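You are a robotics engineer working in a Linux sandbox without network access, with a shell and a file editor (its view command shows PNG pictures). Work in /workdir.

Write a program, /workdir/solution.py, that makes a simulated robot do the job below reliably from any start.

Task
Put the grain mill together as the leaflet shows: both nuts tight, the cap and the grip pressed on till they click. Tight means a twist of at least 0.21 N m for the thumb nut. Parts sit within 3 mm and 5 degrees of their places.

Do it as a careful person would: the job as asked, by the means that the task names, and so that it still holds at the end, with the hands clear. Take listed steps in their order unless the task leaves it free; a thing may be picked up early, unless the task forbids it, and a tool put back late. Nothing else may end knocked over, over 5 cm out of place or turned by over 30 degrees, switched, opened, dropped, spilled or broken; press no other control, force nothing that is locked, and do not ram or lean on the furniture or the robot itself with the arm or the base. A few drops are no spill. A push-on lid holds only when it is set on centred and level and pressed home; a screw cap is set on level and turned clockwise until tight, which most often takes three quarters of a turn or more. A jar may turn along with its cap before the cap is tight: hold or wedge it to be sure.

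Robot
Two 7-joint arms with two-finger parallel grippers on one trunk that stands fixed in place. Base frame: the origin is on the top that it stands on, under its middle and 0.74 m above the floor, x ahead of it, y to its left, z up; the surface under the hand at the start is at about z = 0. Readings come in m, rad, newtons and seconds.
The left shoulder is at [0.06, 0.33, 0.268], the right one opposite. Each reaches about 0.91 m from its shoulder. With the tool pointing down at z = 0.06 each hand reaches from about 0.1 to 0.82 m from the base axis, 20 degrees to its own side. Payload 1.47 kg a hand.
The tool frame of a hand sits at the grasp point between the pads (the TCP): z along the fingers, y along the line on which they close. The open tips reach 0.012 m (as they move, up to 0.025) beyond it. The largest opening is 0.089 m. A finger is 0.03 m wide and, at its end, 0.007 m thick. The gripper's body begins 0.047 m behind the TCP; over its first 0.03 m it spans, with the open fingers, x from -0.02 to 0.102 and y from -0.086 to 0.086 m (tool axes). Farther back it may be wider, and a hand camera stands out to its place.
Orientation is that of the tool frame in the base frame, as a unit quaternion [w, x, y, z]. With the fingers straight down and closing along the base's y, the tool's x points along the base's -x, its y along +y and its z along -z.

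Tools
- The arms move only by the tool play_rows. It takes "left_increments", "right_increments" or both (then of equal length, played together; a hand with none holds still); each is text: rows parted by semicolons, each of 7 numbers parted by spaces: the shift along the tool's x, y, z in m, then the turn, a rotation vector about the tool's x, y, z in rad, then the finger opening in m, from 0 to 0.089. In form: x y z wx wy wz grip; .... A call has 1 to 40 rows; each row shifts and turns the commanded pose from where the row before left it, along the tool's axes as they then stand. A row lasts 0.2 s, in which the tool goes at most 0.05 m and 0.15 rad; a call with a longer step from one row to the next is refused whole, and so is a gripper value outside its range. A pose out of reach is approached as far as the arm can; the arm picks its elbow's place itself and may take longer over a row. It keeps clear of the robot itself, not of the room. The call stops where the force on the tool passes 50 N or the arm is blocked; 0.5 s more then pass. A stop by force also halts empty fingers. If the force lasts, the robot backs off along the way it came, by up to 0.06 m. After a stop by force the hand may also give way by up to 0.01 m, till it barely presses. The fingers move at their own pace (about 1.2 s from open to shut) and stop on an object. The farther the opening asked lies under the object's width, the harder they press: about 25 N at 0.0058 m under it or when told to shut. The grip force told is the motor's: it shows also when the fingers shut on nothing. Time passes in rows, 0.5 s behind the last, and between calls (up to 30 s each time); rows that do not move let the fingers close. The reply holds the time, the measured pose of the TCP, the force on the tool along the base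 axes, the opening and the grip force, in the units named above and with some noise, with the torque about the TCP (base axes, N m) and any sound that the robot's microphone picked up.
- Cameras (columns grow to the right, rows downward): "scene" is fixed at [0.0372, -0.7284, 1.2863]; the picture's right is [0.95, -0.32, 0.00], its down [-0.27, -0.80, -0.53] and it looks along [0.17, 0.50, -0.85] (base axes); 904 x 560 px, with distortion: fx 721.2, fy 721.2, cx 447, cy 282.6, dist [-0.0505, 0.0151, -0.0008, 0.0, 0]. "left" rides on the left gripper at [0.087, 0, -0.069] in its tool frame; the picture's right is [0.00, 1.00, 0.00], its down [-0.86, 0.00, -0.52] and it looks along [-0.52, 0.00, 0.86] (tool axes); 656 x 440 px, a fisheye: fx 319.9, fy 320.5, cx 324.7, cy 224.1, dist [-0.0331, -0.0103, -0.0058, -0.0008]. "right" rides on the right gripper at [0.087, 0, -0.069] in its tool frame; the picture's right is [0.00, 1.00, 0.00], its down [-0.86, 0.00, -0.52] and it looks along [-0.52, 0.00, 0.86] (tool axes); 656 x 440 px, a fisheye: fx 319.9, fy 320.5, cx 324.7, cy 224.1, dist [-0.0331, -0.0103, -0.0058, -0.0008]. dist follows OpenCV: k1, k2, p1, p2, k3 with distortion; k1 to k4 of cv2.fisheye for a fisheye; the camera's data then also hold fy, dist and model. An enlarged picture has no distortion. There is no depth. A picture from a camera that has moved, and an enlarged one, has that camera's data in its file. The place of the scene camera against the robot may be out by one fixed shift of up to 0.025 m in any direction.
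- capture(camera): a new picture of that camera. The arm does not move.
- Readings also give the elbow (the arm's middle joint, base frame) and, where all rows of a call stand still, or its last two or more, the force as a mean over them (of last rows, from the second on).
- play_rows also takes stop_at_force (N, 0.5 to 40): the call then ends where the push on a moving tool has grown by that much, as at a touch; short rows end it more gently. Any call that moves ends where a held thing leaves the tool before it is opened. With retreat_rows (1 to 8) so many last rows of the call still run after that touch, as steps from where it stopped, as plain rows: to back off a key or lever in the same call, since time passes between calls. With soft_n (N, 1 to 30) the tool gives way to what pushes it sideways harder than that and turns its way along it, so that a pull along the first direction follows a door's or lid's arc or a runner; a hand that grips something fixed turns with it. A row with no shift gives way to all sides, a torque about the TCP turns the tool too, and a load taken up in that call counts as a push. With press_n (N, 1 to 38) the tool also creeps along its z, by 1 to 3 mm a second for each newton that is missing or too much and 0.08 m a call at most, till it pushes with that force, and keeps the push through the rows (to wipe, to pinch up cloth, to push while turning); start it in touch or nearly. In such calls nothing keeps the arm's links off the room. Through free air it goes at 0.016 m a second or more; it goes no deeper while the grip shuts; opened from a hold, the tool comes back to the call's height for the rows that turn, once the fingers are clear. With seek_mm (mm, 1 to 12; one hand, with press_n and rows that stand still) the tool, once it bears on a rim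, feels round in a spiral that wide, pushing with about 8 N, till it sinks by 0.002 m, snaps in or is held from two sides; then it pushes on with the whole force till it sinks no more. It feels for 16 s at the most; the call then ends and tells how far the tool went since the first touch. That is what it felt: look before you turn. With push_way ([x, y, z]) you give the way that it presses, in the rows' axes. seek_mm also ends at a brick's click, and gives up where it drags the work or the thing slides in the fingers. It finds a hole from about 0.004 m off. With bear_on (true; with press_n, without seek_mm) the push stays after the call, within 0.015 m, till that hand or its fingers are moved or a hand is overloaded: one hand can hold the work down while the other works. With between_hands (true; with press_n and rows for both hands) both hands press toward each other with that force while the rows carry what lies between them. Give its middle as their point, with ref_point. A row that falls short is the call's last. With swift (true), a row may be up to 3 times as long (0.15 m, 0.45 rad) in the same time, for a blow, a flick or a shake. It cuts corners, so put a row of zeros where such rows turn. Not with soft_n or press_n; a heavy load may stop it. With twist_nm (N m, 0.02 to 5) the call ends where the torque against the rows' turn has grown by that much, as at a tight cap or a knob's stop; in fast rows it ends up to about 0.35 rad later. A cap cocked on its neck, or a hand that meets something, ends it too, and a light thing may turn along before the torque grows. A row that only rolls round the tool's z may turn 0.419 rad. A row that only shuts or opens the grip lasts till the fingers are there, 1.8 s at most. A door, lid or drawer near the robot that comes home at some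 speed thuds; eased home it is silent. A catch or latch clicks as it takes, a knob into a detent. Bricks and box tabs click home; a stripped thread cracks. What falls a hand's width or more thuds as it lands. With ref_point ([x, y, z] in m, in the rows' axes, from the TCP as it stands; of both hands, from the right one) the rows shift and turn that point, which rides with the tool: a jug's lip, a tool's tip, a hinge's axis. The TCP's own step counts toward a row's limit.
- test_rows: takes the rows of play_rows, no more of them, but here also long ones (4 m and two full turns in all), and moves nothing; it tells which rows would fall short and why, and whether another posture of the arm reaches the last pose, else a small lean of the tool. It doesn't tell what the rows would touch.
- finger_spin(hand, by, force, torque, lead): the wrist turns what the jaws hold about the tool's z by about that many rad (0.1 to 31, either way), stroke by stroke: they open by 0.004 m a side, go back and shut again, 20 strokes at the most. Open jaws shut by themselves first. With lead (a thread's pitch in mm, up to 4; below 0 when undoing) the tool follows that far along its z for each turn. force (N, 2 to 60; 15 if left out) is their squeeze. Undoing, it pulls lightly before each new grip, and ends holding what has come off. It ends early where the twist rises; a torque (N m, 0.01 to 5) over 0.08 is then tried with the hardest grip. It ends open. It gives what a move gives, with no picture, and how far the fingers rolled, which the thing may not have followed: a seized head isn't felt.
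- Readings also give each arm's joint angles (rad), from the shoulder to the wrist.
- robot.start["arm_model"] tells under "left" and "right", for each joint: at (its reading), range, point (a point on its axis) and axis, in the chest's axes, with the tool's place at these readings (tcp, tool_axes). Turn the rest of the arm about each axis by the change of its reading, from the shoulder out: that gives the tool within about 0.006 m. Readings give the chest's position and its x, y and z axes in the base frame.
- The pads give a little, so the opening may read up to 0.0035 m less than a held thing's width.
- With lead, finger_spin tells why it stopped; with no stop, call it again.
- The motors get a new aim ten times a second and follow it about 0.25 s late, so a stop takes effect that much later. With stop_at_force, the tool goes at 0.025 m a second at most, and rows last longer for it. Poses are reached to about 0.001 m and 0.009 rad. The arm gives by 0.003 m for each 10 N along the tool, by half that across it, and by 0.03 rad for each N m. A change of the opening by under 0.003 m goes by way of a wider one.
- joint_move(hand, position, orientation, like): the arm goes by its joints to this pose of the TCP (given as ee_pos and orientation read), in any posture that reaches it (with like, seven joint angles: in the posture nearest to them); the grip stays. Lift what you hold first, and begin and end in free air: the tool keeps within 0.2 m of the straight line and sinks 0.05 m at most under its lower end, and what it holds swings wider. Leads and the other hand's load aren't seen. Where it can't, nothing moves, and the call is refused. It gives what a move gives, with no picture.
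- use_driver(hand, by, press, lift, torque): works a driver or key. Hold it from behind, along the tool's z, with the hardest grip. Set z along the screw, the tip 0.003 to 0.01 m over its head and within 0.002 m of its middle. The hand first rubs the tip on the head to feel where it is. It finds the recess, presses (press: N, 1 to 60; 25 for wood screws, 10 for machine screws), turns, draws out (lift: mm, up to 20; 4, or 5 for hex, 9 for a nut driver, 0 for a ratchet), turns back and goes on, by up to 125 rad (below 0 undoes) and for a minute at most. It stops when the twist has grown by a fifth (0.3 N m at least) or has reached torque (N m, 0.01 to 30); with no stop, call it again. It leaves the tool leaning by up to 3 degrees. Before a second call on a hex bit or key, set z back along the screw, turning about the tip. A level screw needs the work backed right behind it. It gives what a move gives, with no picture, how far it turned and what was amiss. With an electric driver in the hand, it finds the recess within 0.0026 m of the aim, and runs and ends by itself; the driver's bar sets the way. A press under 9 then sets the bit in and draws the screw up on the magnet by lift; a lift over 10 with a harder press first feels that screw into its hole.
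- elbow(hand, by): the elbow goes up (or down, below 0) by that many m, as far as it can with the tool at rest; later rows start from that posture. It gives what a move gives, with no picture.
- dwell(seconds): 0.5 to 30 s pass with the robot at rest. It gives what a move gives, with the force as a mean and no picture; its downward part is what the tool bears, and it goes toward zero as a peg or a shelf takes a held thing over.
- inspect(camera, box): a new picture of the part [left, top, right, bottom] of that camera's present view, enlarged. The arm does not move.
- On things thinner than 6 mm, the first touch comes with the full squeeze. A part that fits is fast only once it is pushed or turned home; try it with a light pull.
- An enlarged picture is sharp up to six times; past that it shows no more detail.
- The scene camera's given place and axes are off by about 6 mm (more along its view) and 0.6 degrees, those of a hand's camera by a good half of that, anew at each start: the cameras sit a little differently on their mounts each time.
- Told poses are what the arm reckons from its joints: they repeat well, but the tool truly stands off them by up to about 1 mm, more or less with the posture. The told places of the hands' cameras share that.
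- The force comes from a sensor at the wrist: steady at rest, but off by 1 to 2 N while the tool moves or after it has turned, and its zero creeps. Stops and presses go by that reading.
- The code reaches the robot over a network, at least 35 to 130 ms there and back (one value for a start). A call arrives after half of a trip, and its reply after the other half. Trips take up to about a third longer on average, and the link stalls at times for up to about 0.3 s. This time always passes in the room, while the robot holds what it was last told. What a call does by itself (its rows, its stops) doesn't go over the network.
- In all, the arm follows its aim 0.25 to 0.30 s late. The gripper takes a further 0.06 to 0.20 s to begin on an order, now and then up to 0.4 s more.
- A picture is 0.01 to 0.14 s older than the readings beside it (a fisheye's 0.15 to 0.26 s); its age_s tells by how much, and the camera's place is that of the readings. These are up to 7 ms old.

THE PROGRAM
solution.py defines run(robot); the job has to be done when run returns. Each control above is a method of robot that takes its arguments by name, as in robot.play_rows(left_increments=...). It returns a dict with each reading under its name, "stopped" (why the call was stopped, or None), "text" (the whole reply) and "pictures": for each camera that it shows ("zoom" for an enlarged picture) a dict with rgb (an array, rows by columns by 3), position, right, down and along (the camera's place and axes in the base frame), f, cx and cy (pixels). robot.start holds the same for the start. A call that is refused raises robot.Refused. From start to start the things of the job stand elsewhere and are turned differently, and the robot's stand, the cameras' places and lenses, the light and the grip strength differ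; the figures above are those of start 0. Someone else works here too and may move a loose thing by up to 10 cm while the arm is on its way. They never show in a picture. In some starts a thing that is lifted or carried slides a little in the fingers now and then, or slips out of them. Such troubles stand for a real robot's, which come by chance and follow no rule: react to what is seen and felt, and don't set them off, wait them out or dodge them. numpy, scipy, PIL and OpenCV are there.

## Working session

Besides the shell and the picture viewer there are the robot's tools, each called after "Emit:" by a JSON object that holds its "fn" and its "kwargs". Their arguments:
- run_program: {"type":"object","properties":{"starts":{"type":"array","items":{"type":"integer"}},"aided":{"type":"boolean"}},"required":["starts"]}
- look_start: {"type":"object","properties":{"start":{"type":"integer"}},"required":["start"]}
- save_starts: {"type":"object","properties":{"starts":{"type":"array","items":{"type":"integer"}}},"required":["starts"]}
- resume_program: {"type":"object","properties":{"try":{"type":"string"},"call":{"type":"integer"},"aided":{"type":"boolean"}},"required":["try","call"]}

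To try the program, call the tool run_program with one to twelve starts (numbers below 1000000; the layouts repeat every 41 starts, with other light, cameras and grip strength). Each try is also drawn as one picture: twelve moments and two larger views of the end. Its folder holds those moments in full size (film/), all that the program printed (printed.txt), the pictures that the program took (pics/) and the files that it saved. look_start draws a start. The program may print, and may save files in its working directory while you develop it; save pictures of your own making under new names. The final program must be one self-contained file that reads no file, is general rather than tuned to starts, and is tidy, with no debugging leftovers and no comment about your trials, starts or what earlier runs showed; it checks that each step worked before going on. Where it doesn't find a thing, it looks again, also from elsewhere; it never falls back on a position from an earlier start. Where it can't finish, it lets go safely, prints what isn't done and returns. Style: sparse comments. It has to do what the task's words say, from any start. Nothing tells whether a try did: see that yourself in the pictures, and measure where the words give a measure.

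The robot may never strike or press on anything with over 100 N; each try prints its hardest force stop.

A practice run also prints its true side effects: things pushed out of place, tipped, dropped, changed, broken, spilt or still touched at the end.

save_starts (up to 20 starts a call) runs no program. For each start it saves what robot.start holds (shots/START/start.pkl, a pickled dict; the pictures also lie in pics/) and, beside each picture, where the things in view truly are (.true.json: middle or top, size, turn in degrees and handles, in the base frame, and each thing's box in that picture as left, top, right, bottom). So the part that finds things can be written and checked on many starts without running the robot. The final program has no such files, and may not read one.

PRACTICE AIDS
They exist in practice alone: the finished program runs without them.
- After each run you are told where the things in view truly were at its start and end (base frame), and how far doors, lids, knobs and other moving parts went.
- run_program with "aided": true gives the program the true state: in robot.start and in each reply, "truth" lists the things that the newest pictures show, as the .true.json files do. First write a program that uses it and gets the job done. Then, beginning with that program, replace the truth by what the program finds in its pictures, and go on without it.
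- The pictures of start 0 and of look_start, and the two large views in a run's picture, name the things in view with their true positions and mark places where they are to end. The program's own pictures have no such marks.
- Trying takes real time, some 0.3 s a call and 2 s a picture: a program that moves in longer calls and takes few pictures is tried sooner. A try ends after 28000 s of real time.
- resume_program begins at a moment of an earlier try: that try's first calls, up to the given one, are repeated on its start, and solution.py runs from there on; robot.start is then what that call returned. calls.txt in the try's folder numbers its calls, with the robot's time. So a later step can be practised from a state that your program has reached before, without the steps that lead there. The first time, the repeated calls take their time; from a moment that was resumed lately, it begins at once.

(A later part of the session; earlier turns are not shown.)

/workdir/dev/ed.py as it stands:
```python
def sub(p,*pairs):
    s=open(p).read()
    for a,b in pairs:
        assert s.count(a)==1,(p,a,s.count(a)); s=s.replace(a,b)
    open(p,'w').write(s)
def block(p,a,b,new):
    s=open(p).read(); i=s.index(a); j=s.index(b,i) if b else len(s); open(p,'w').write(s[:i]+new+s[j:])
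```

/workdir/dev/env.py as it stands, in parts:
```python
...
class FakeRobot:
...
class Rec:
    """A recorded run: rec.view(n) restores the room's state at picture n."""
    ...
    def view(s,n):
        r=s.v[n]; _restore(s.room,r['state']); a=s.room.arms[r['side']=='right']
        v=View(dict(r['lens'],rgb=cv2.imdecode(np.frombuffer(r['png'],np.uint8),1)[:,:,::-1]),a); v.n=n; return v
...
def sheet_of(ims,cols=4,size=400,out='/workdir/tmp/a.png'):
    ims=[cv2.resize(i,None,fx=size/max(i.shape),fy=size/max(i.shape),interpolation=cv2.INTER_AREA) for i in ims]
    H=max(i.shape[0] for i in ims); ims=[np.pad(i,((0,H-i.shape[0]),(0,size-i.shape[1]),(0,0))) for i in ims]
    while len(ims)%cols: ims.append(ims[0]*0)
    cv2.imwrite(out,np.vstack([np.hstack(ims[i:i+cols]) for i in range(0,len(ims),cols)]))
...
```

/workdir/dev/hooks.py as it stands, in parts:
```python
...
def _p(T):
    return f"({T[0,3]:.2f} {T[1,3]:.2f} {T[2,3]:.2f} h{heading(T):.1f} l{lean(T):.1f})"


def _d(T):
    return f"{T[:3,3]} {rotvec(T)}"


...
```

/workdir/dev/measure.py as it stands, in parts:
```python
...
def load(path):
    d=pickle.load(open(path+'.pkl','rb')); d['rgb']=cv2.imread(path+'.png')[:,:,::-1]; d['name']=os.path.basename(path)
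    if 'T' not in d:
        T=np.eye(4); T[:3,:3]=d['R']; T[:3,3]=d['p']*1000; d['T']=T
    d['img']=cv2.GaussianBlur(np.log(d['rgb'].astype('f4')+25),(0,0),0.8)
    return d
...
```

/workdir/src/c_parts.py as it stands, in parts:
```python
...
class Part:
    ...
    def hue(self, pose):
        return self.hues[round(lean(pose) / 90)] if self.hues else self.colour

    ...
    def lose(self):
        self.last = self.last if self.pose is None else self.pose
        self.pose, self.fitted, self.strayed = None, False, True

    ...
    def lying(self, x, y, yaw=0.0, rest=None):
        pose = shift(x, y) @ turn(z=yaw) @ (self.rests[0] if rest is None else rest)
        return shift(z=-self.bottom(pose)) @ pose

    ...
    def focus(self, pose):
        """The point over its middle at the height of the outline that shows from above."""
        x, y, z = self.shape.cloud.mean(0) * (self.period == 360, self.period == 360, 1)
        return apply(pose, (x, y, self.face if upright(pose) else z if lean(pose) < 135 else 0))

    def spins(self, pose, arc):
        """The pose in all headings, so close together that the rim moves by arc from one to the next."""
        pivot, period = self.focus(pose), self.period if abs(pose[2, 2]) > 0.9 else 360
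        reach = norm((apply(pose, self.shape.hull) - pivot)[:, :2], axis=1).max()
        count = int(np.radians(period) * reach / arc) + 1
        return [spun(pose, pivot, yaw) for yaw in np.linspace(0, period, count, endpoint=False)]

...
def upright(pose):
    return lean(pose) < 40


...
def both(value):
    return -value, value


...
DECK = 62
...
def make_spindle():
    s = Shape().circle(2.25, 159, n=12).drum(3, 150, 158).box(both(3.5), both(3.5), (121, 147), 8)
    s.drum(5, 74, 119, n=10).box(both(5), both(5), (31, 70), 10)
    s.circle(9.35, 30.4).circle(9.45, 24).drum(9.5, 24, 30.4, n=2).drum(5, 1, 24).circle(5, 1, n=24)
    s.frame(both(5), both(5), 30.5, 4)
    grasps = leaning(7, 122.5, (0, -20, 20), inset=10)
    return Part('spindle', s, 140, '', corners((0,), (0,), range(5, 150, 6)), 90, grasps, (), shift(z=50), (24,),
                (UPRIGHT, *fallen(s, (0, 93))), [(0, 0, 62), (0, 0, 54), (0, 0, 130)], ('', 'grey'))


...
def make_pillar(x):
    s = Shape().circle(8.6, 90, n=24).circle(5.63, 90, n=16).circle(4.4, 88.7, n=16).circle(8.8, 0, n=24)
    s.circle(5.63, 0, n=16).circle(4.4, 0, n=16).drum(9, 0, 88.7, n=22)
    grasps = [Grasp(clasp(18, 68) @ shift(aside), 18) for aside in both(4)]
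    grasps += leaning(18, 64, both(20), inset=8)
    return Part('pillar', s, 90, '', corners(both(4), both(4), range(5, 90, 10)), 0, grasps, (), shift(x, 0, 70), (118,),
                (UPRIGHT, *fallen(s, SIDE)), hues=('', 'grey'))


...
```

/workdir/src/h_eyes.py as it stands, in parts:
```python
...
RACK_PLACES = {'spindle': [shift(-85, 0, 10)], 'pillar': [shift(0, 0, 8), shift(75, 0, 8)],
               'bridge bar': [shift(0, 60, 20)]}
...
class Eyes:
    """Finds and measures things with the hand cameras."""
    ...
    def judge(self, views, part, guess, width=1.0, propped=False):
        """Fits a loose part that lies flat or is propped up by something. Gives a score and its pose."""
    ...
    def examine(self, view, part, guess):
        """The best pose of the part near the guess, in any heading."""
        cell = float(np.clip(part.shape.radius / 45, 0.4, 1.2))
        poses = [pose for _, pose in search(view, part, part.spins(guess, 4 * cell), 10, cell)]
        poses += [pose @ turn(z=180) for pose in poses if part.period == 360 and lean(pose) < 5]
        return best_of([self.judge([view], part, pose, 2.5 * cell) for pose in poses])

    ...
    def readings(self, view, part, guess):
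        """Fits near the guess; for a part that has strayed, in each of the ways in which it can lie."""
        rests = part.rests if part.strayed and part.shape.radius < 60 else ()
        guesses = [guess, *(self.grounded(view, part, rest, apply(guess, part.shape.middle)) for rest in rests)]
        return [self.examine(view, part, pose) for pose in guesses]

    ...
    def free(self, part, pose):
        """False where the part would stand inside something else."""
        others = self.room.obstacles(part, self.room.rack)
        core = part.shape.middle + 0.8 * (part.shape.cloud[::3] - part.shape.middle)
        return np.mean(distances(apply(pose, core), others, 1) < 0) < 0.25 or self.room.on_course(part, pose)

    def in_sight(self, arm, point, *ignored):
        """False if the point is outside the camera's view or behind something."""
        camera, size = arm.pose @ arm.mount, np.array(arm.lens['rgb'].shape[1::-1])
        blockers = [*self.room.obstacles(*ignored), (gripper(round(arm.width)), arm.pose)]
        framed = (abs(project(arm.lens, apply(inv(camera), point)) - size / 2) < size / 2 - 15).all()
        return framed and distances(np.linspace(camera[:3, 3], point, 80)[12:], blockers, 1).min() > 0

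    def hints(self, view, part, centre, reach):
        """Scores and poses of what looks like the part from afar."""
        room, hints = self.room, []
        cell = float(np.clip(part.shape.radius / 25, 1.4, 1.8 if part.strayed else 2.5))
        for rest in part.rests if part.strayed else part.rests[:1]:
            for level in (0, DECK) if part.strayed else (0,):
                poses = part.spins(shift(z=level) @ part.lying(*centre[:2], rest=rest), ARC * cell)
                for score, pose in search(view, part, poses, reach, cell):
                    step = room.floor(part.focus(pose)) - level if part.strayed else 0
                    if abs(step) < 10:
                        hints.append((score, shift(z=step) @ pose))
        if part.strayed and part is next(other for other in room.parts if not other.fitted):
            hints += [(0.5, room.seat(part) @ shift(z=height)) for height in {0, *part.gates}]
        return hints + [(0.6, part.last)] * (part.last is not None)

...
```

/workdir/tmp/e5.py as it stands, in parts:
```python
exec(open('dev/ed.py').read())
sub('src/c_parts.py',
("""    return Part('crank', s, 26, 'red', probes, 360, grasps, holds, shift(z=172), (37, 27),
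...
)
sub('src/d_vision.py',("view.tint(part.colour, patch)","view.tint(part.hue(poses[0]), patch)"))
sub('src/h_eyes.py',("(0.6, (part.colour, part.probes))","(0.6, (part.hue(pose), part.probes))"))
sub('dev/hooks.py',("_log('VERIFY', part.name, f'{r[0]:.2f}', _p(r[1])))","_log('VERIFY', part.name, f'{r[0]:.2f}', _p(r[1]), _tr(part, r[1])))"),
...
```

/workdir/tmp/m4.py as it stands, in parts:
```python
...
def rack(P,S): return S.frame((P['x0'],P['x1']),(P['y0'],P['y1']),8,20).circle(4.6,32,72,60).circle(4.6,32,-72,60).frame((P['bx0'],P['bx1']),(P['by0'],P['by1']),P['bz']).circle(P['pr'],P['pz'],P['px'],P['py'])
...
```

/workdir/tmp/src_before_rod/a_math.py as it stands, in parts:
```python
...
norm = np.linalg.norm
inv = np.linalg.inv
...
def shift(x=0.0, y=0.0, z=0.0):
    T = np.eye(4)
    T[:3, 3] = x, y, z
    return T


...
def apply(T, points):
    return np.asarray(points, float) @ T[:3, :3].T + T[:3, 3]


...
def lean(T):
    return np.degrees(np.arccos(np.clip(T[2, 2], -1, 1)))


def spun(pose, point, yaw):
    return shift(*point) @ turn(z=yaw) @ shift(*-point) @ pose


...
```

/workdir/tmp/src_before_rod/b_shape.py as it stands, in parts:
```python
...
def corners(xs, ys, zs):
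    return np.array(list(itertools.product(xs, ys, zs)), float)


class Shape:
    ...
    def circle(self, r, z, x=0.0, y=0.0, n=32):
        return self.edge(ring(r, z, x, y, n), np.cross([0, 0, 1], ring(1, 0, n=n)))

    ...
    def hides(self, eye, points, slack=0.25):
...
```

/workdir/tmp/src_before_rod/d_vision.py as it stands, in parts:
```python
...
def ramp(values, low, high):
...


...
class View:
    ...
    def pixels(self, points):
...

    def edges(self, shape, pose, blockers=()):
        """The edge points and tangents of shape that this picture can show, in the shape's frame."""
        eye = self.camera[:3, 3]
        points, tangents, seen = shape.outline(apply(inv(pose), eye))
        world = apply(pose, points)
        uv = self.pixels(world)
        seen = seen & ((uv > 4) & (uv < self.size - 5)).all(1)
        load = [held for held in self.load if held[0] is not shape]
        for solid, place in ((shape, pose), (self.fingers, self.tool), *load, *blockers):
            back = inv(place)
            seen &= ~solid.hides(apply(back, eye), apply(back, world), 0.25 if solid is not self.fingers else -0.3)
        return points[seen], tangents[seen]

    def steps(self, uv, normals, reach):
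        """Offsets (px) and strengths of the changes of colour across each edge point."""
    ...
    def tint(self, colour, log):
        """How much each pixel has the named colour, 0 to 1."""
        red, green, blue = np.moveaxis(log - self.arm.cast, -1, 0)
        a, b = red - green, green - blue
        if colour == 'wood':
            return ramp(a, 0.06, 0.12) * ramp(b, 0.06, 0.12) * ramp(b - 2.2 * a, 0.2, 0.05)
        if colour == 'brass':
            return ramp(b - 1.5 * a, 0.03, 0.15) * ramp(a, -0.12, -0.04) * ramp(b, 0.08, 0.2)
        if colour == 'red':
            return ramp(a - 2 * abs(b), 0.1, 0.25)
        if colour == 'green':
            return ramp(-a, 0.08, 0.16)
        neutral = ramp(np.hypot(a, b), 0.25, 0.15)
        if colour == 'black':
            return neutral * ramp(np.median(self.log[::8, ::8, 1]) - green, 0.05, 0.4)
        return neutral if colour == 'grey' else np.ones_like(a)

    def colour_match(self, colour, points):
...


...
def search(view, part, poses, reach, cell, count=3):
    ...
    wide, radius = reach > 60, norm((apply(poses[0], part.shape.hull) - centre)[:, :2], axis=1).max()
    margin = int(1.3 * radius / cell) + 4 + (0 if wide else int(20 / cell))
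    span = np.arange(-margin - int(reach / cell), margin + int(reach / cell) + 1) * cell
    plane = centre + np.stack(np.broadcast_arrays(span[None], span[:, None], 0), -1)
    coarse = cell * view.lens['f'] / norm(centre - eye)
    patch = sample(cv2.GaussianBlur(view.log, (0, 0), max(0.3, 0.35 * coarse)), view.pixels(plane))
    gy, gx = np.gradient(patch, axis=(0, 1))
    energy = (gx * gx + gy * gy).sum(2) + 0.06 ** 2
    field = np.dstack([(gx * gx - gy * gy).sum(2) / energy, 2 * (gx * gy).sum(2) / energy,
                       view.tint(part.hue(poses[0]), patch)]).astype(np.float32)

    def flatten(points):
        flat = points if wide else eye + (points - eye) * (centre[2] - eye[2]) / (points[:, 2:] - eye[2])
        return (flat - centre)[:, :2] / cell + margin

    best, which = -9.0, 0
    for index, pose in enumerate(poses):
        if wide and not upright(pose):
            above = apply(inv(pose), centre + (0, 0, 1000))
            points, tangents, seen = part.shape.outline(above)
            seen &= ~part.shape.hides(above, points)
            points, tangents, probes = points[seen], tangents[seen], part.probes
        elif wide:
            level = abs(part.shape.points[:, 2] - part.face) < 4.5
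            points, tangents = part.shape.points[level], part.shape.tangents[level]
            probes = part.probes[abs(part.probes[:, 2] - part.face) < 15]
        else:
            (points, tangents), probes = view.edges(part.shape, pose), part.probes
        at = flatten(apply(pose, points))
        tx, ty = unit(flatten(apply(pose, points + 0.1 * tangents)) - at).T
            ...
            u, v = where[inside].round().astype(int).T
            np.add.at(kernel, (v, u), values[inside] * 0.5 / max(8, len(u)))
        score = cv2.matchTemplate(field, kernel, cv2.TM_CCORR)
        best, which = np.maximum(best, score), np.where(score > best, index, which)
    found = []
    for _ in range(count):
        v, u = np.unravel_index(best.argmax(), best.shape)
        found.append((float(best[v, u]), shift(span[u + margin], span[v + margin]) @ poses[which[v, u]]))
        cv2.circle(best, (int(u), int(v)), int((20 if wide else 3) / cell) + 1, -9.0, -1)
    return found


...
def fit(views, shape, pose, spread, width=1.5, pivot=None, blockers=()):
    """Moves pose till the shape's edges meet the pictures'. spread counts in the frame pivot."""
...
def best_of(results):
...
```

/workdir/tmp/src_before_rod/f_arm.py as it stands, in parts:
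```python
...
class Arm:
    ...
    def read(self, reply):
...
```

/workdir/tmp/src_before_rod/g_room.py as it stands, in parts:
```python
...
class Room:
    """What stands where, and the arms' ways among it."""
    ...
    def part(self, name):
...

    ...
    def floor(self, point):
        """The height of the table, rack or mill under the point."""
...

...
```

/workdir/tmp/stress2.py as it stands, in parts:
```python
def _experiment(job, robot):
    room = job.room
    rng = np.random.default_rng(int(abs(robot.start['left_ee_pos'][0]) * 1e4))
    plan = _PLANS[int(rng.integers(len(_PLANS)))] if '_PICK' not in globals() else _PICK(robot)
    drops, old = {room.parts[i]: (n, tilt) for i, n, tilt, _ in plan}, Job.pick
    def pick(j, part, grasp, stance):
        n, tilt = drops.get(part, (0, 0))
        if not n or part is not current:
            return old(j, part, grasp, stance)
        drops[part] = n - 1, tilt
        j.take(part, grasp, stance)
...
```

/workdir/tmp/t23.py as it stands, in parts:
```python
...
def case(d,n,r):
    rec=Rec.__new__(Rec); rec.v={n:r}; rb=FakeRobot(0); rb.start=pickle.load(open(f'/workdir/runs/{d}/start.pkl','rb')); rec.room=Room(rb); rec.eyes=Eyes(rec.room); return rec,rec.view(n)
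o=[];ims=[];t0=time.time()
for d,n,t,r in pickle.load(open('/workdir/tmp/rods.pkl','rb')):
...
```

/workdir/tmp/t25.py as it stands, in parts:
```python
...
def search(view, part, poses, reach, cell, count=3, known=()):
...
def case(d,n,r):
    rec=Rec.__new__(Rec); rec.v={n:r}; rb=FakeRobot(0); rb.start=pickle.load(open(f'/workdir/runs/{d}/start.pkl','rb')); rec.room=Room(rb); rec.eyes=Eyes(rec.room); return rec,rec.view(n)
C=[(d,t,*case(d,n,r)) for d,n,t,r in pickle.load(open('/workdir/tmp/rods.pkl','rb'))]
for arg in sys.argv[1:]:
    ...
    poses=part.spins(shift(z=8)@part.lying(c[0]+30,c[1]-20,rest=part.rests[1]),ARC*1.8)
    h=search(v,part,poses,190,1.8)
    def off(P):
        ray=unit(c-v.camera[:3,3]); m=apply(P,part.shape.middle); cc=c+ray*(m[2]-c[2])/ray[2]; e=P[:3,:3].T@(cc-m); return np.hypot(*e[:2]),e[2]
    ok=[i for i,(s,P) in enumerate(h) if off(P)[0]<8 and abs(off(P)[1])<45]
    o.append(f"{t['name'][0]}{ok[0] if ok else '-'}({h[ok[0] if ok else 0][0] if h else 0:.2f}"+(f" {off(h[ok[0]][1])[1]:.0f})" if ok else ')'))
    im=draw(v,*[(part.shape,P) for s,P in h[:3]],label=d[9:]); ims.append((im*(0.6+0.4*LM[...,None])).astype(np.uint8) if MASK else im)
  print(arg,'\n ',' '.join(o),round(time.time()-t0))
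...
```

View /workdir/tmp/a.png

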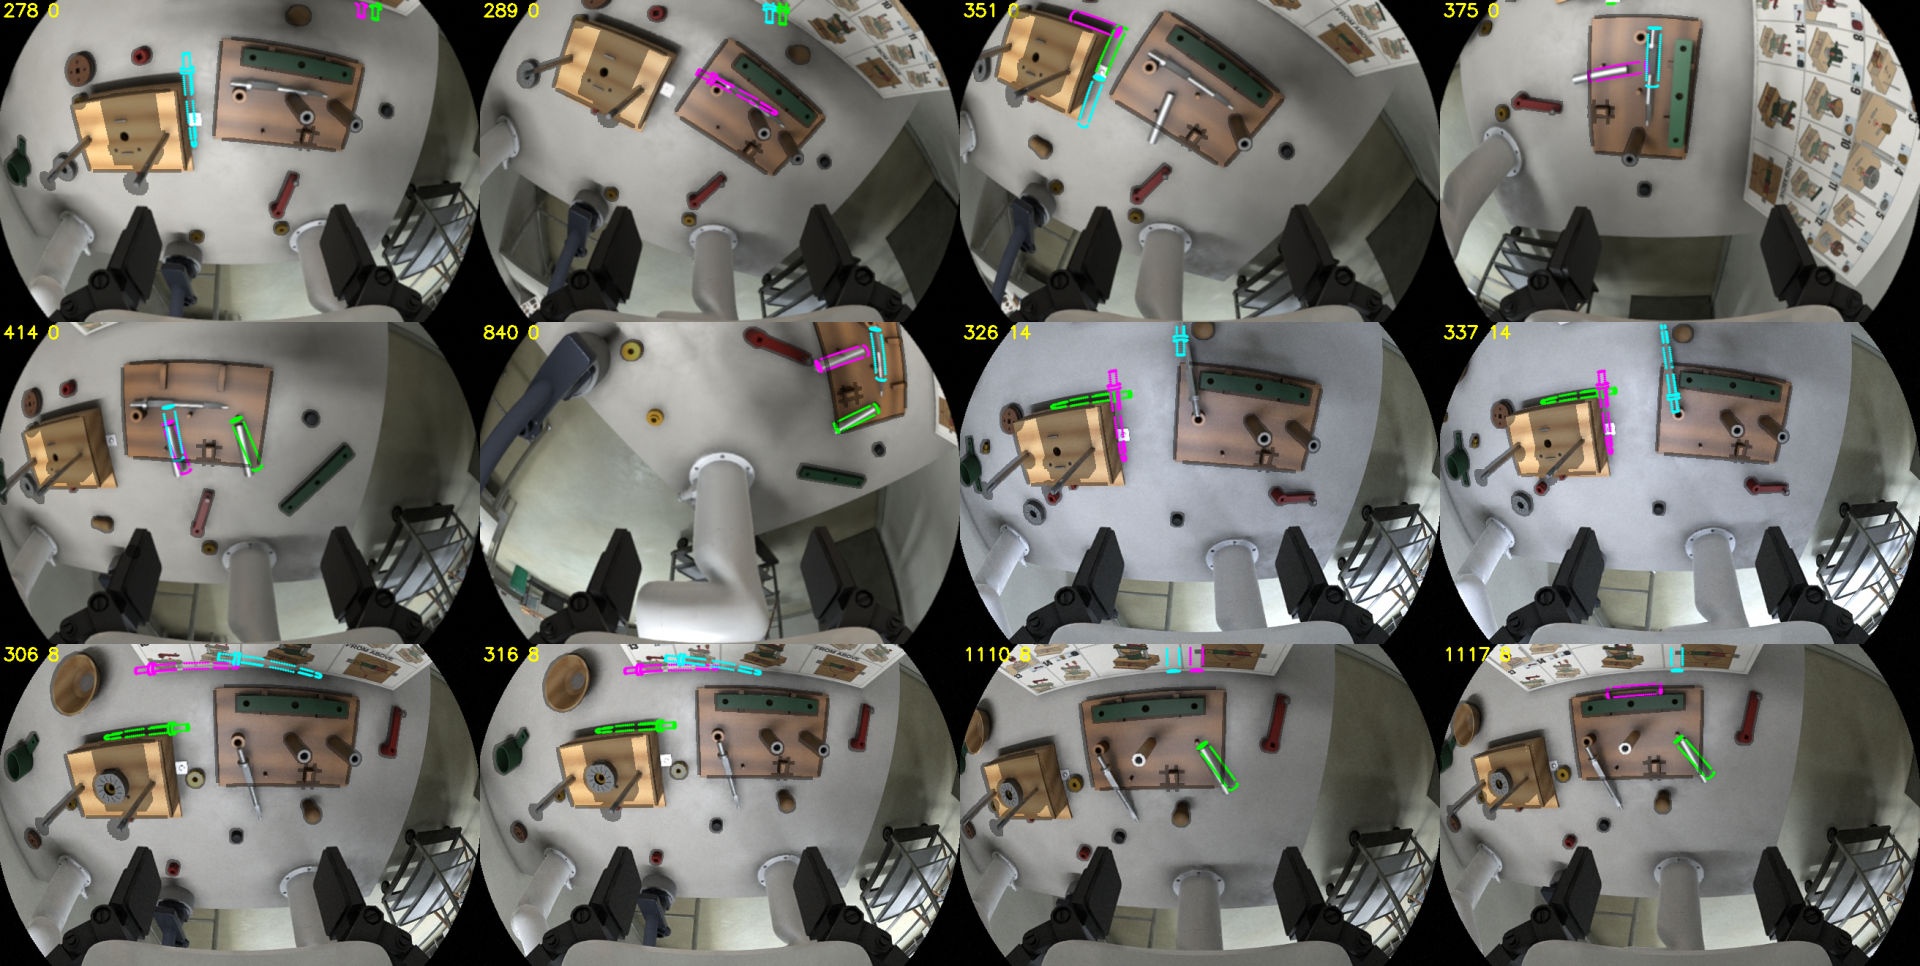

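```bash
cd /workdir && python - <<'E'
s=open('tmp/t25.py').read()
s=s.replace("    h=search(v,part,poses,190,1.8)\n","""    h=search(v,part,poses,190,1.8)
    h=[x for x in h if rec.eyes.free(part,x[1]) and rec.eyes.in_sight(v.arm,part.focus(x[1]),room.rack)]
    if RE==1: h=sorted([rec.eyes.judge([v],part,P,3) for s,P in h],key=lambda x:-x[0])
    if RE==2: h=sorted([best_of([rec.eyes.judge([v],part,spun(P@shift(z=dz),part.focus(P@shift(z=dz)),a),3) for dz in (-30,-20,-10,0,10,20,30) for a in (0,180)]) for s,P in h],key=lambda x:-x[0])
    if RE==3: h=sorted([rec.eyes.examine(v,part,P) for s,P in h],key=lambda x:-x[0])
""").replace("SUP=0\n","SUP=0;RE=0\n").replace('''+(f" {off(h[ok[0]][1])[1]:.0f})" if ok else ')'))''','''+(f" {off(h[ok[0]][1])[1]:.0f}/{max([0]+[x[0] for i,x in enumerate(h) if i not in ok]):.2f})" if ok else ')'))''')
open('tmp/t25.py','w').write(s)
E
(python tmp/t25.py "MASK=0;CNT=14;SUP=0.4;ARC=2" "RE=1" "RE=2" > tmp/o1.txt &  python tmp/t25.py "MASK=0;CNT=14;SUP=0.4;ARC=2;BAND=0.7;EN=0.08" "RE=1" "RE=2" > tmp/o2.txt; wait; cat tmp/o1.txt tmp/o2.txt)
```

```text
MASK=0;CNT=14;SUP=0.4;ARC=2 
  s2(0.74 -2/0.75) s0(0.74 -2/0.73) p3(0.79 3/0.83) p2(0.77 1/0.80) p1(0.85 9/0.86) p0(0.83 -3/0.82) s2(0.72 2/0.80) s2(0.73 2/0.81) s2(0.73 42/0.81) s4(0.73 43/0.81) p0(0.89 -1/0.84) p1(0.84 -1/0.86) s9(0.69 -0/0.79) s0(0.74 -9/0.72) 24
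RE=1 
  s0(0.63 0/0.44) s0(0.66 -0/0.55) p0(0.61 1/0.59) p0(0.81 0/0.57) p2(0.48 13/0.60) p3(0.55 1/0.58) s0(0.64 -0/0.42) s0(0.64 -1/0.50) s0(0.46 39/0.43) s1(0.53 41/0.55) p2(0.53 -1/0.57) p2(0.61 1/0.67) s0(0.64 -1/0.50) s0(0.53 -6/0.45) 29
RE=2 
  s0(0.63 0/0.52) s0(0.66 -0/0.56) p0(0.63 0/0.60) p0(0.81 0/0.71) p2(0.54 1/0.73) p4(0.55 1/0.59) s0(0.64 -0/0.47) s0(0.64 -1/0.61) s0(0.59 -5/0.55) s0(0.59 -4/0.57) p2(0.53 -1/0.57) p2(0.61 1/0.69) s0(0.64 -1/0.50) s0(0.73 2/0.57) 66
MASK=0;CNT=14;SUP=0.4;ARC=2;BAND=0.7;EN=0.08 
  s0(0.66 -2/0.64) s0(0.66 -2/0.64) p5(0.70 3/0.74) p4(0.68 1/0.71) p0(0.73 9/0.73) p1(0.69 -5/0.71) s1(0.64 2/0.65) s1(0.65 2/0.66) s1(0.65 -2/0.67) s3(0.64 -2/0.68) p0(0.76 -1/0.76) p1(0.72 3/0.79) s8(0.62 -0/0.65) s0(0.67 3/0.63) 23
RE=1 
  s0(0.63 0/0.45) s0(0.66 -0/0.55) p0(0.61 1/0.57) p0(0.60 29/0.57) p2(0.48 13/0.63) p4(0.47 1/0.58) s0(0.64 -0/0.45) s0(0.64 -1/0.49) s0(0.55 0/0.43) s1(0.53 41/0.55) p2(0.53 -1/0.57) p2(0.61 1/0.67) s0(0.64 -1/0.43) s0(0.73 1/0.45) 28
RE=2 
  s0(0.63 0/0.52) s0(0.66 -0/0.56) p0(0.63 0/0.59) p2(0.60 29/0.71) p1(0.54 1/0.73) p5(0.54 1/0.59) s0(0.64 -0/0.47) s0(0.64 -1/0.61) s0(0.55 0/0.55) s0(0.59 -4/0.57) p2(0.53 -1/0.57) p2(0.61 1/0.69) s0(0.64 -1/0.44) s0(0.73 1/0.57) 66
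```

```bash
cd /workdir && python - <<'E'
exec(open('dev/ed.py').read())
sub('src/d_vision.py',
 ("            seen &= ~part.shape.hides(above, points)\n","            seen &= ~part.shape.hides(above, points) & (abs(tangents @ pose[2, :3]) < 0.6)\n"),
 ("int((20 if wide else 3) / cell) + 1","int((max(20, 0.4 * radius) if wide else 3) / cell) + 1"))
sub('src/h_eyes.py',("ARC=3.5\n",""),
 ("        poses = [pose for _, pose in search(view, part, part.spins(guess, 4 * cell), 10, cell)]\n",
  "        poses = [guess, *(pose for _, pose in search(view, part, part.spins(guess, 4 * cell), 10, cell))]\n"))
block('src/h_eyes.py',"    def hints(","        if part.strayed and part is next",'''    def slid(self, view, part, guess):
        """The best fit of a lying rod along the line of the guess, either way round."""
        starts = [guess @ shift(z=along) for along in range(-30, 31, 10)]
        starts += [spun(start, part.focus(start), 180) for start in starts]
        return best_of([self.judge([view], part, start, 3) for start in starts])

    def hints(self, view, part, centre, reach):
        """Scores and poses of what looks like the part from afar."""
        room, hints = self.room, []
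        cell = float(np.clip(part.shape.radius / 25, 1.4, 1.8 if part.strayed else 2.5))
        for rest, level in itertools.product(part.rests, (0, DECK)) if part.strayed else [(part.rests[0], 0)]:
            rod, found = part.name in RACK_PLACES and not upright(rest), []
            poses = part.spins(shift(z=level) @ part.lying(*centre[:2], rest=rest), (2 if rod else 3.5) * cell)
            for score, pose in search(view, part, poses, reach, cell, 14 if rod else 3):
                step = room.floor(part.focus(pose)) - level if part.strayed else 0
                pose = shift(z=step) @ pose
                if abs(step) < 10 and self.free(part, pose) and self.in_sight(view.arm, part.focus(pose), room.rack):
                    found.append(self.slid(view, part, pose) if rod else (score, pose))
            hints += sorted(found, key=lambda hint: -hint[0])[:5]
''')
E
python tmp/t23.py; cat tmp/t21.py | head -40
```

```text
s0(0.51) s0(0.66) p-(0.60) p-(0.71) p2(0.56) p-(0.59) s2(0.48) s1(0.64) s0(0.59) s0(0.58) p1(0.61) p1(0.60) s1(0.52) s0(0.72) 97.42631912231445
# t21.py RUN partidx wide n1 n2 n3: scan with recorded views
exec(open('/workdir/dev/env.py').read())
rec=Rec(sys.argv[1]); room=rec.room; part=room.parts[int(sys.argv[2])]
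ns=list(map(int,sys.argv[3:])); vs=[rec.view(n) for n in ns]; guess=part.pose; part.lose()
it=itertools.cycle(vs); Eyes.close_up=lambda *x: next(it); Eyes.look_at=lambda *x: vs[0].arm
_after(Eyes,'triangulate',lambda r,e,v,p,g: print(' tri',_p(g),round(r[0],2),_p(r[1])))
t=time.time(); s,P=rec.eyes.verify(part,guess); _D['truth']=rec.v[ns[-1]]['truth']; print(s,_p(P),_tr(part,P),time.time()-t)
sheet_of([draw(v,(part.shape,P)) for v in vs],3,550)
rec.eyes.maybes=[(s,part,P)]; rec.eyes.accept(0.3); print(part.pose is not None)
```

View /workdir/tmp/a.png

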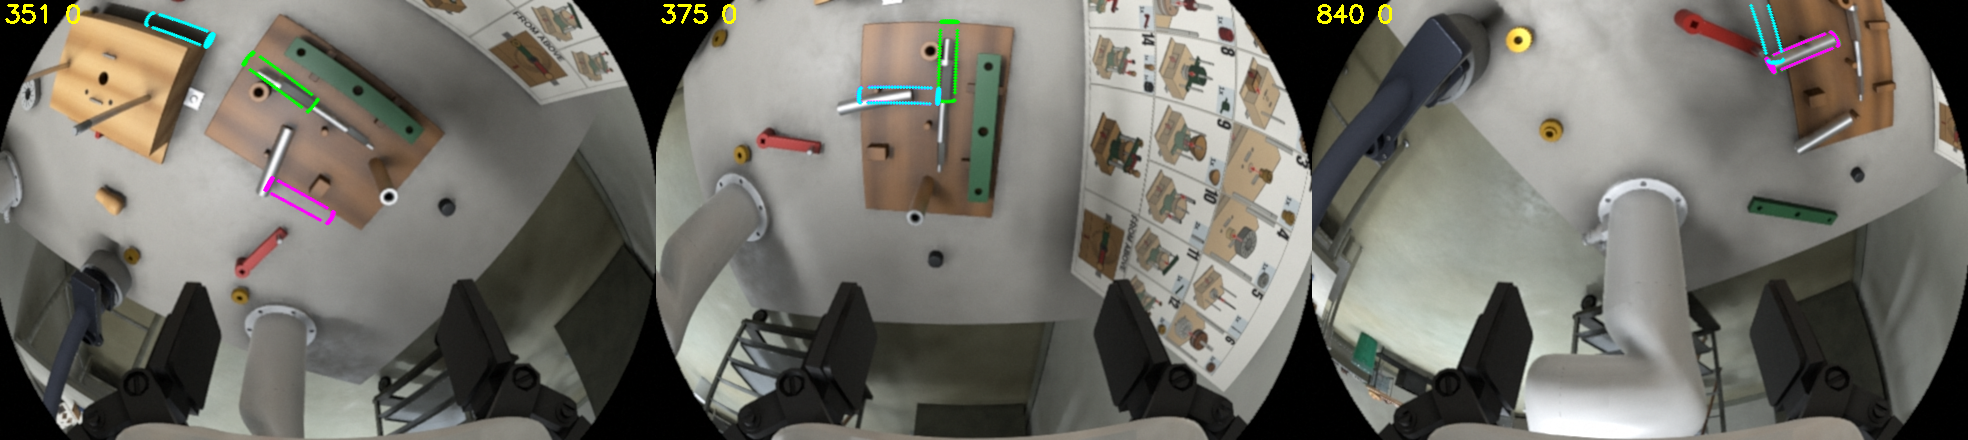

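```bash
cd /workdir && python - <<'E'
exec(open('dev/ed.py').read())
sub('src/d_vision.py',
 ("        return points[seen], tangents[seen]\n\n    def steps","""        seen = np.flatnonzero(seen)
        if abs(pose[2, 2]) < 0.5:  # rims seen edge-on: points on the same spot count once
            seen = seen[np.unique((uv[seen] * norm(eye - pose[:3, 3]) / self.lens['f'] / 3).round(), True, axis=0)[1]]
        return points[seen], tangents[seen]

    def steps"""))
E
python tmp/t23.py
```

```text
s2(0.56) s0(0.63) p-(0.68) p-(0.63) p-(0.80) p3(0.56) s-(0.63) s1(0.66) s-(0.58) s1(0.59) p2(0.61) p2(0.58) s0(0.55) s0(0.71) 91.3804543018341
```

View /workdir/tmp/a.png

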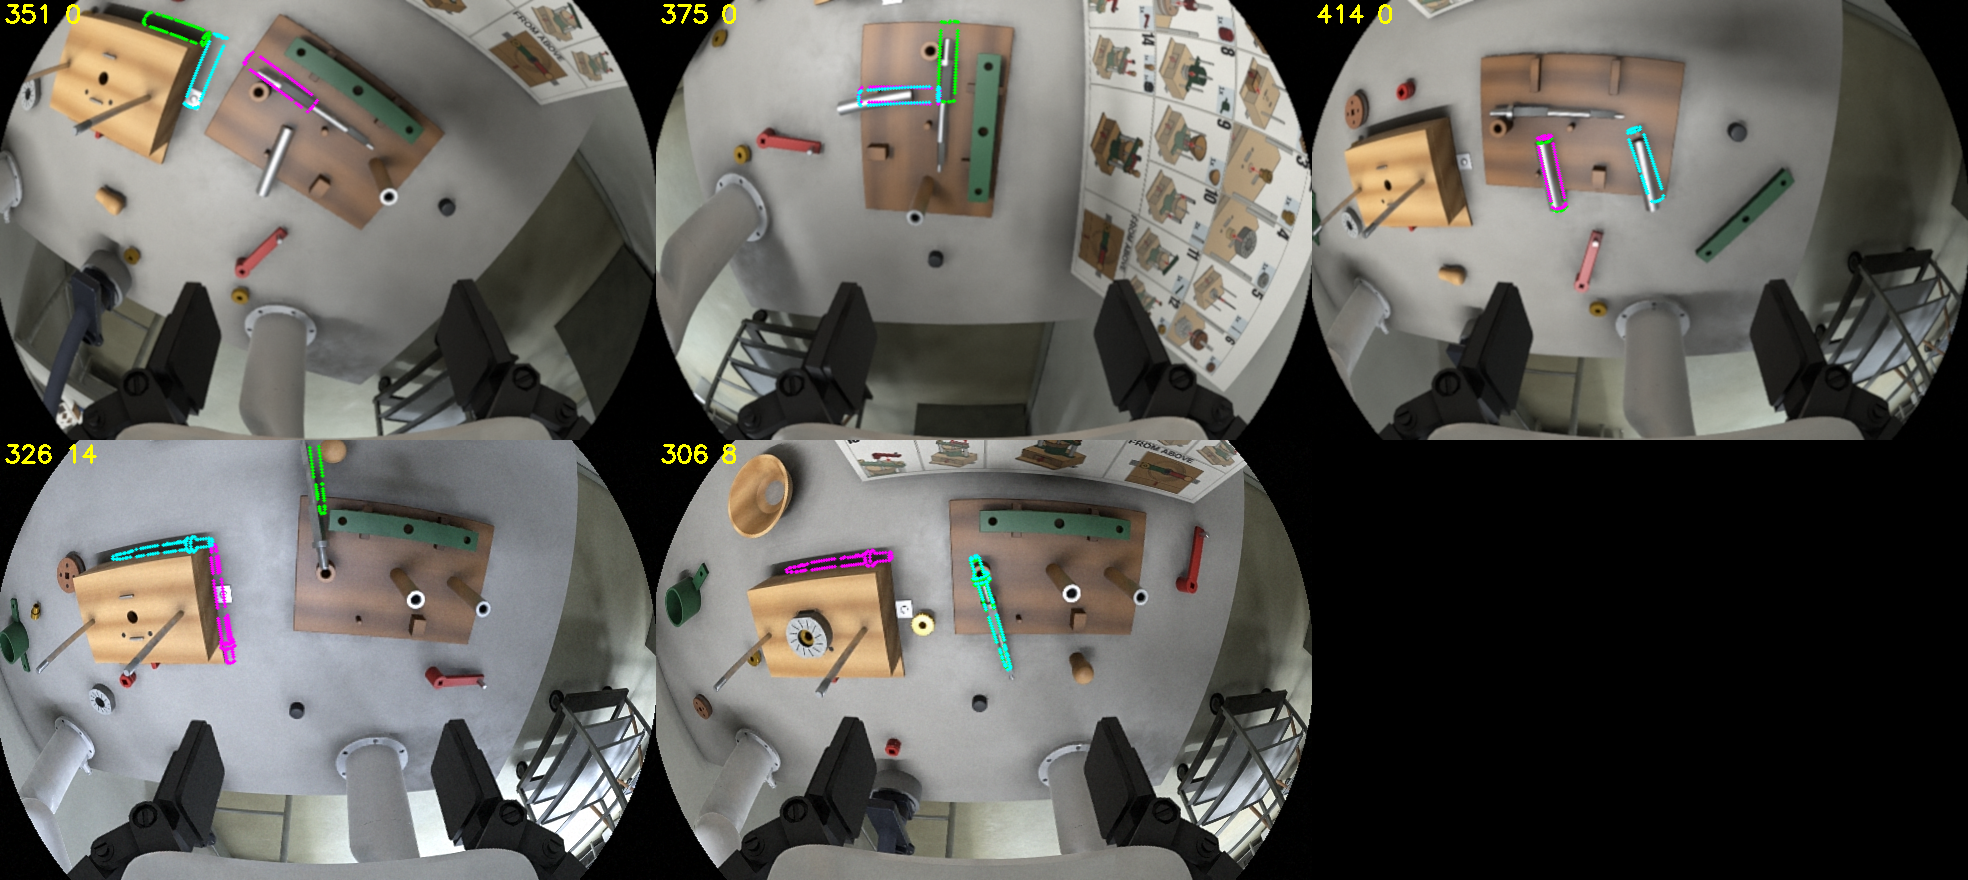

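```bash
cd /workdir && cat > tmp/t26.py <<'E'
exec(open('/workdir/dev/env.py').read())
def case(d,n,r):
    rec=Rec.__new__(Rec); rec.v={n:r}; rb=FakeRobot(0); rb.start=pickle.load(open(f'/workdir/runs/{d}/start.pkl','rb')); rec.room=Room(rb); rec.eyes=Eyes(rec.room); return rec,rec.view(n)
ims=[]
for d,n,t,r in pickle.load(open('/workdir/tmp/rods.pkl','rb')):
    if t['name']!='pillar': continue
    rec,v=case(d,n,r); room=rec.room; c=np.multiply(t['centre'],1000); part=room.part(t['name'])
    for p in room.parts:
        if p.name in('spindle','pillar') and p.strayed: p.lose()
    part.lose()
    P=shift(z=8)@part.lying(*c[:2],t['yaw'],part.rests[1])
    s,Q=rec.eyes.judge([v],part,P,3); s0,_=fit([v],part.shape,P,(3,3,.4,1,1,9),3)
    print(n,round(s,2),round(s0,2),round(v.colour_match('grey',apply(Q,part.probes)),2),_d(inv(P)@Q),len(v.edges(part.shape,P)[0]),round(v.grain,3))
    u=v.pixels(c).astype(int); raw=np.pad(v.lens['rgb'][:,:,::-1],((60,60),(60,60),(0,0)))[u[1]:u[1]+120,u[0]:u[0]+120]
    im=cv2.resize(raw,None,fx=4,fy=4,interpolation=cv2.INTER_CUBIC)
    for p in v.pixels(apply(Q,v.edges(part.shape,Q)[0])): cv2.circle(im,tuple(((p-u+60.5)*4).astype(int).tolist()),2,(0,255,0),-1)
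    ims.append(im)
sheet_of(ims,3,480)
E
python tmp/t26.py
```

```text
351 0.21 0.18 0.98 [-0.03 -5.28  5.65] [-3.37  0.02  0.  ] 61 0.033
375 0.23 0.27 0.93 [-0.04 -4.94  4.51] [-3.82  0.01 -0.  ] 61 0.027
414 0.15 0.12 0.96 [ 0.04  4.67 -0.  ] [ 2.26 -0.02 -0.  ] 60 0.03
840 0.13 0.2 0.52 [-0.11 -1.63  1.79] [-1.08  0.12 -0.  ] 71 0.027
1110 0.07 0.07 1.0 [ 0.01  1.82 -0.2 ] [ 4.06 -0.02 -0.  ] 59 0.045
1117 0.08 0.08 1.0 [-0.05 -3.12 -0.45] [-2.12  0.04 -0.  ] 62 0.043
```

View /workdir/tmp/a.png

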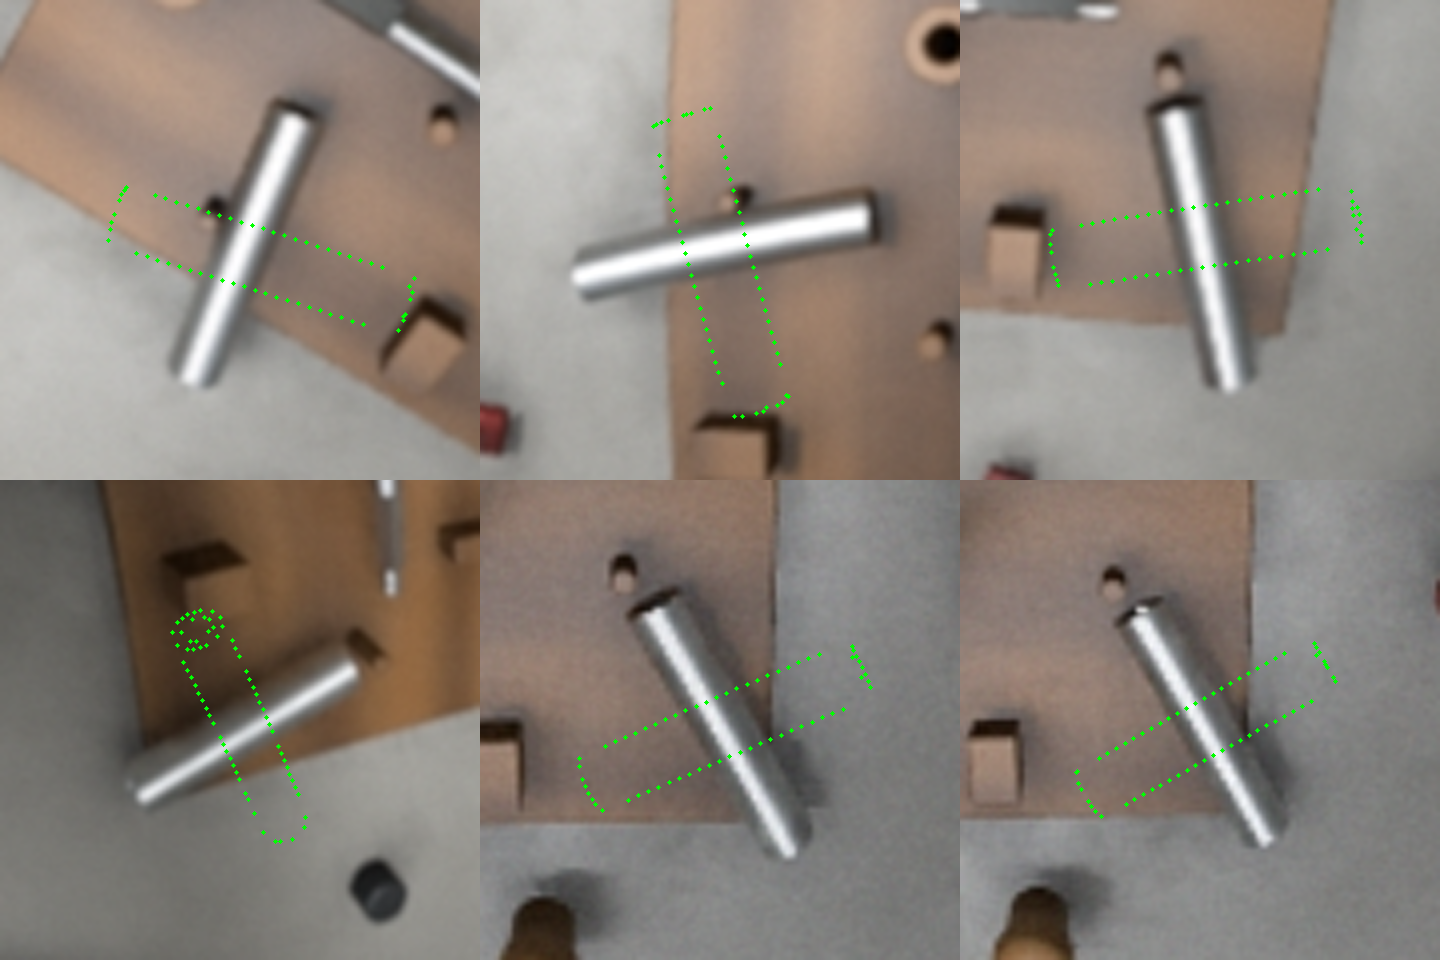

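```bash
cd /workdir && python - <<'E'
exec(open('dev/ed.py').read())
sub('src/d_vision.py',
 ("""    field = np.dstack([(gx * gx - gy * gy).sum(2) / energy, 2 * (gx * gy).sum(2) / energy,
                       view.tint(part.hue(poses[0]), patch)]).astype(np.float32)
""","""    hue = view.tint(part.hue(poses[0]), patch)
    if wide and part.hue(poses[0]) == 'steel':  # told from the table by the gleam along it
        hue *= ramp(cv2.morphologyEx(patch[..., 1], cv2.MORPH_TOPHAT, np.ones((int(20 / cell),) * 2)), 0.05, 0.3)
    field = np.dstack([(gx * gx - gy * gy).sum(2) / energy, 2 * (gx * gy).sum(2) / energy, hue]).astype(np.float32)
"""),("return neutral if colour == 'grey' else","return neutral if colour in ('grey', 'steel') else"))
sub('src/c_parts.py',("(0, 0, 130)], ('', 'grey'))","(0, 0, 130)], ('', 'steel'))"),("hues=('', 'grey'))","hues=('', 'steel'))"),
 ("corners(both(4), both(4), range(5, 90, 10))","corners((0,), (0,), range(3, 90, 4))"))
sub('src/h_eyes.py',("rod, found = part.name in RACK_PLACES and not upright(rest), []","rod, found = part.hue(rest) == 'steel', []"),
 ("found.append(self.slid(view, part, pose) if rod else (score, pose))","found.append(self.slid(view, part, score, pose) if rod else (score, pose))"),
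 ("def slid(self, view, part, guess):","def slid(self, view, part, score, guess):"),
 ("        return best_of([self.judge([view], part, start, 3) for start in starts])\n","""        fitness, pose = best_of([self.judge([view], part, start, 3) for start in starts])
        return (score, guess) if MODE==0 else ((score + fitness) / 2, pose)
"""))
E
sed -i 's/^o=\[\];ims/MODE=globals().get("MODE",1);o=[];ims/' tmp/t23.py; python tmp/t23.py MODE=1 > tmp/o1.txt & python tmp/t23.py MODE=0; cp tmp/a.png tmp/b.png; wait; cat tmp/o1.txt
```

```text
s0(0.55) s0(0.55) p0(0.72) p0(0.71) p0(0.74) p0(0.78) s1(0.38) s-(0.40) s1(0.55) s1(0.55) p0(0.74) p0(0.70) s0(0.67) s0(0.73) 96.76416611671448
s0(0.59) s0(0.59) p0(0.76) p0(0.79) p0(0.77) p1(0.66) s0(0.50) s0(0.52) s0(0.57) s0(0.58) p0(0.73) p0(0.68) s0(0.61) s0(0.65) 95.48534870147705
```

```bash
cd /workdir && python - <<'E'
exec(open('dev/ed.py').read())
sub('src/h_eyes.py',("return (score, guess) if MODE==0 else ((score + fitness) / 2, pose)","return (score + fitness) / 2, pose"))
E
cat > tmp/pa.py <<'E'

_PLANS = [[(1, 0, 0, True), (2, 0, 0, True), (3, 1, 25, True), (4, 0, 0, True)], [(8, 1, 25, False), (9, 1, 0, False), (10, 1, 0, False)], [(i, 1, 55, False) for i in (13, 11, 15, 14)], [(i, 1, 55, False) for i in (1, 5, 4, 2)]]
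_KEYS = {}
def _PICK(robot):
    return _PLANS[_KEYS[round(robot.start['left_ee_pos'][0] * 1e4), round(robot.start['left_ee_pos'][1] * 1e4)]]
E
ls shots | tr '\n' ' '; python - <<'E'
import pickle
K={}
for s,p in {0:0,8:0,12:0,3:1,7:1,5:2,10:2,11:3}.items():
    st=pickle.load(open(f'/workdir/shots/{s}/start.pkl','rb')); K[round(st['left_ee_pos'][0]*1e4),round(st['left_ee_pos'][1]*1e4)]=p
print(K)
s=open('/workdir/tmp/pa.py').read().replace('_KEYS = {}',f'_KEYS = {K}').replace("return _PLANS[_KEYS[round(robot.start['left_ee_pos'][0] * 1e4), round(robot.start['left_ee_pos'][1] * 1e4)]]","return _PLANS[_KEYS[min(_KEYS, key=lambda k: norm(np.multiply(robot.start['left_ee_pos'][:2], 1e4) - k))]]")
open('/workdir/tmp/pa.py','w').write(s)
E
./build.sh dev/hooks.py tmp/stress2.py tmp/pa.py dev/main_job.py; python -c "
exec(open('dev/env.py').read())
rec=Rec('020_start12'); v=rec.view(185); p=rec.room.part('spindle'); p.lose(); e=rec.eyes
h=e.hints(v,p,np.array([300,-300,0.]),190); print([(round(s,2),_p(P)) for s,P in h]); print([(round(s,2),_p(P)) for s,P in e.readings(v,p,max(h,key=lambda x:x[0]*(lean(x[1])>40))[1])])
p=rec.room.part('crank'); p.lose(); print(len(e.hints(v,p,np.array([300,-300,0.]),190))); p.strayed=False;p.last=None; print(len(e.hints(v,p,np.array([300,-300,0.]),190))); rec.room.rack.pose=None; print([(round(s,2),_p(P)) for s,P in e.hints(v,rec.room.rack,np.array([300,-300,0.]),190)])
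"
```

```text
0 1 10 11 12 13 14 15 16 17 18 19 2 3 4 5 6 7 8 9 {(4118, 2110): 0, (3492, 1776): 0, (3914, 81): 0, (3763, 2708): 1, (3977, 2370): 1, (3857, 723): 2, (3897, -386): 2, (3174, -451): 3}
2248 solution.py
[(0.25, '(111.00 -489.00 -1.00 h0.0 l0.0)'), (0.25, '(134.40 -489.00 -1.00 h0.0 l0.0)'), (0.25, '(157.80 -489.00 -1.00 h0.0 l0.0)'), (0.6, '(249.39 -404.82 18.75 h-93.9 l93.1)'), (0.57, '(365.24 -218.98 18.46 h104.8 l92.8)'), (0.56, '(381.21 -397.97 19.13 h-110.9 l93.0)'), (0.48, '(257.68 -197.11 19.07 h87.7 l93.3)'), (0.46, '(369.59 -278.93 17.84 h116.7 l93.2)'), (0.6, '(285.61 -252.91 10.17 h-173.4 l0.1)')]
[(0.73, '(267.34 -248.76 18.40 h85.9 l92.8)')]
11
1
[(0.46, '(232.96 -341.34 0.00 h96.7 l0.0)')]
```

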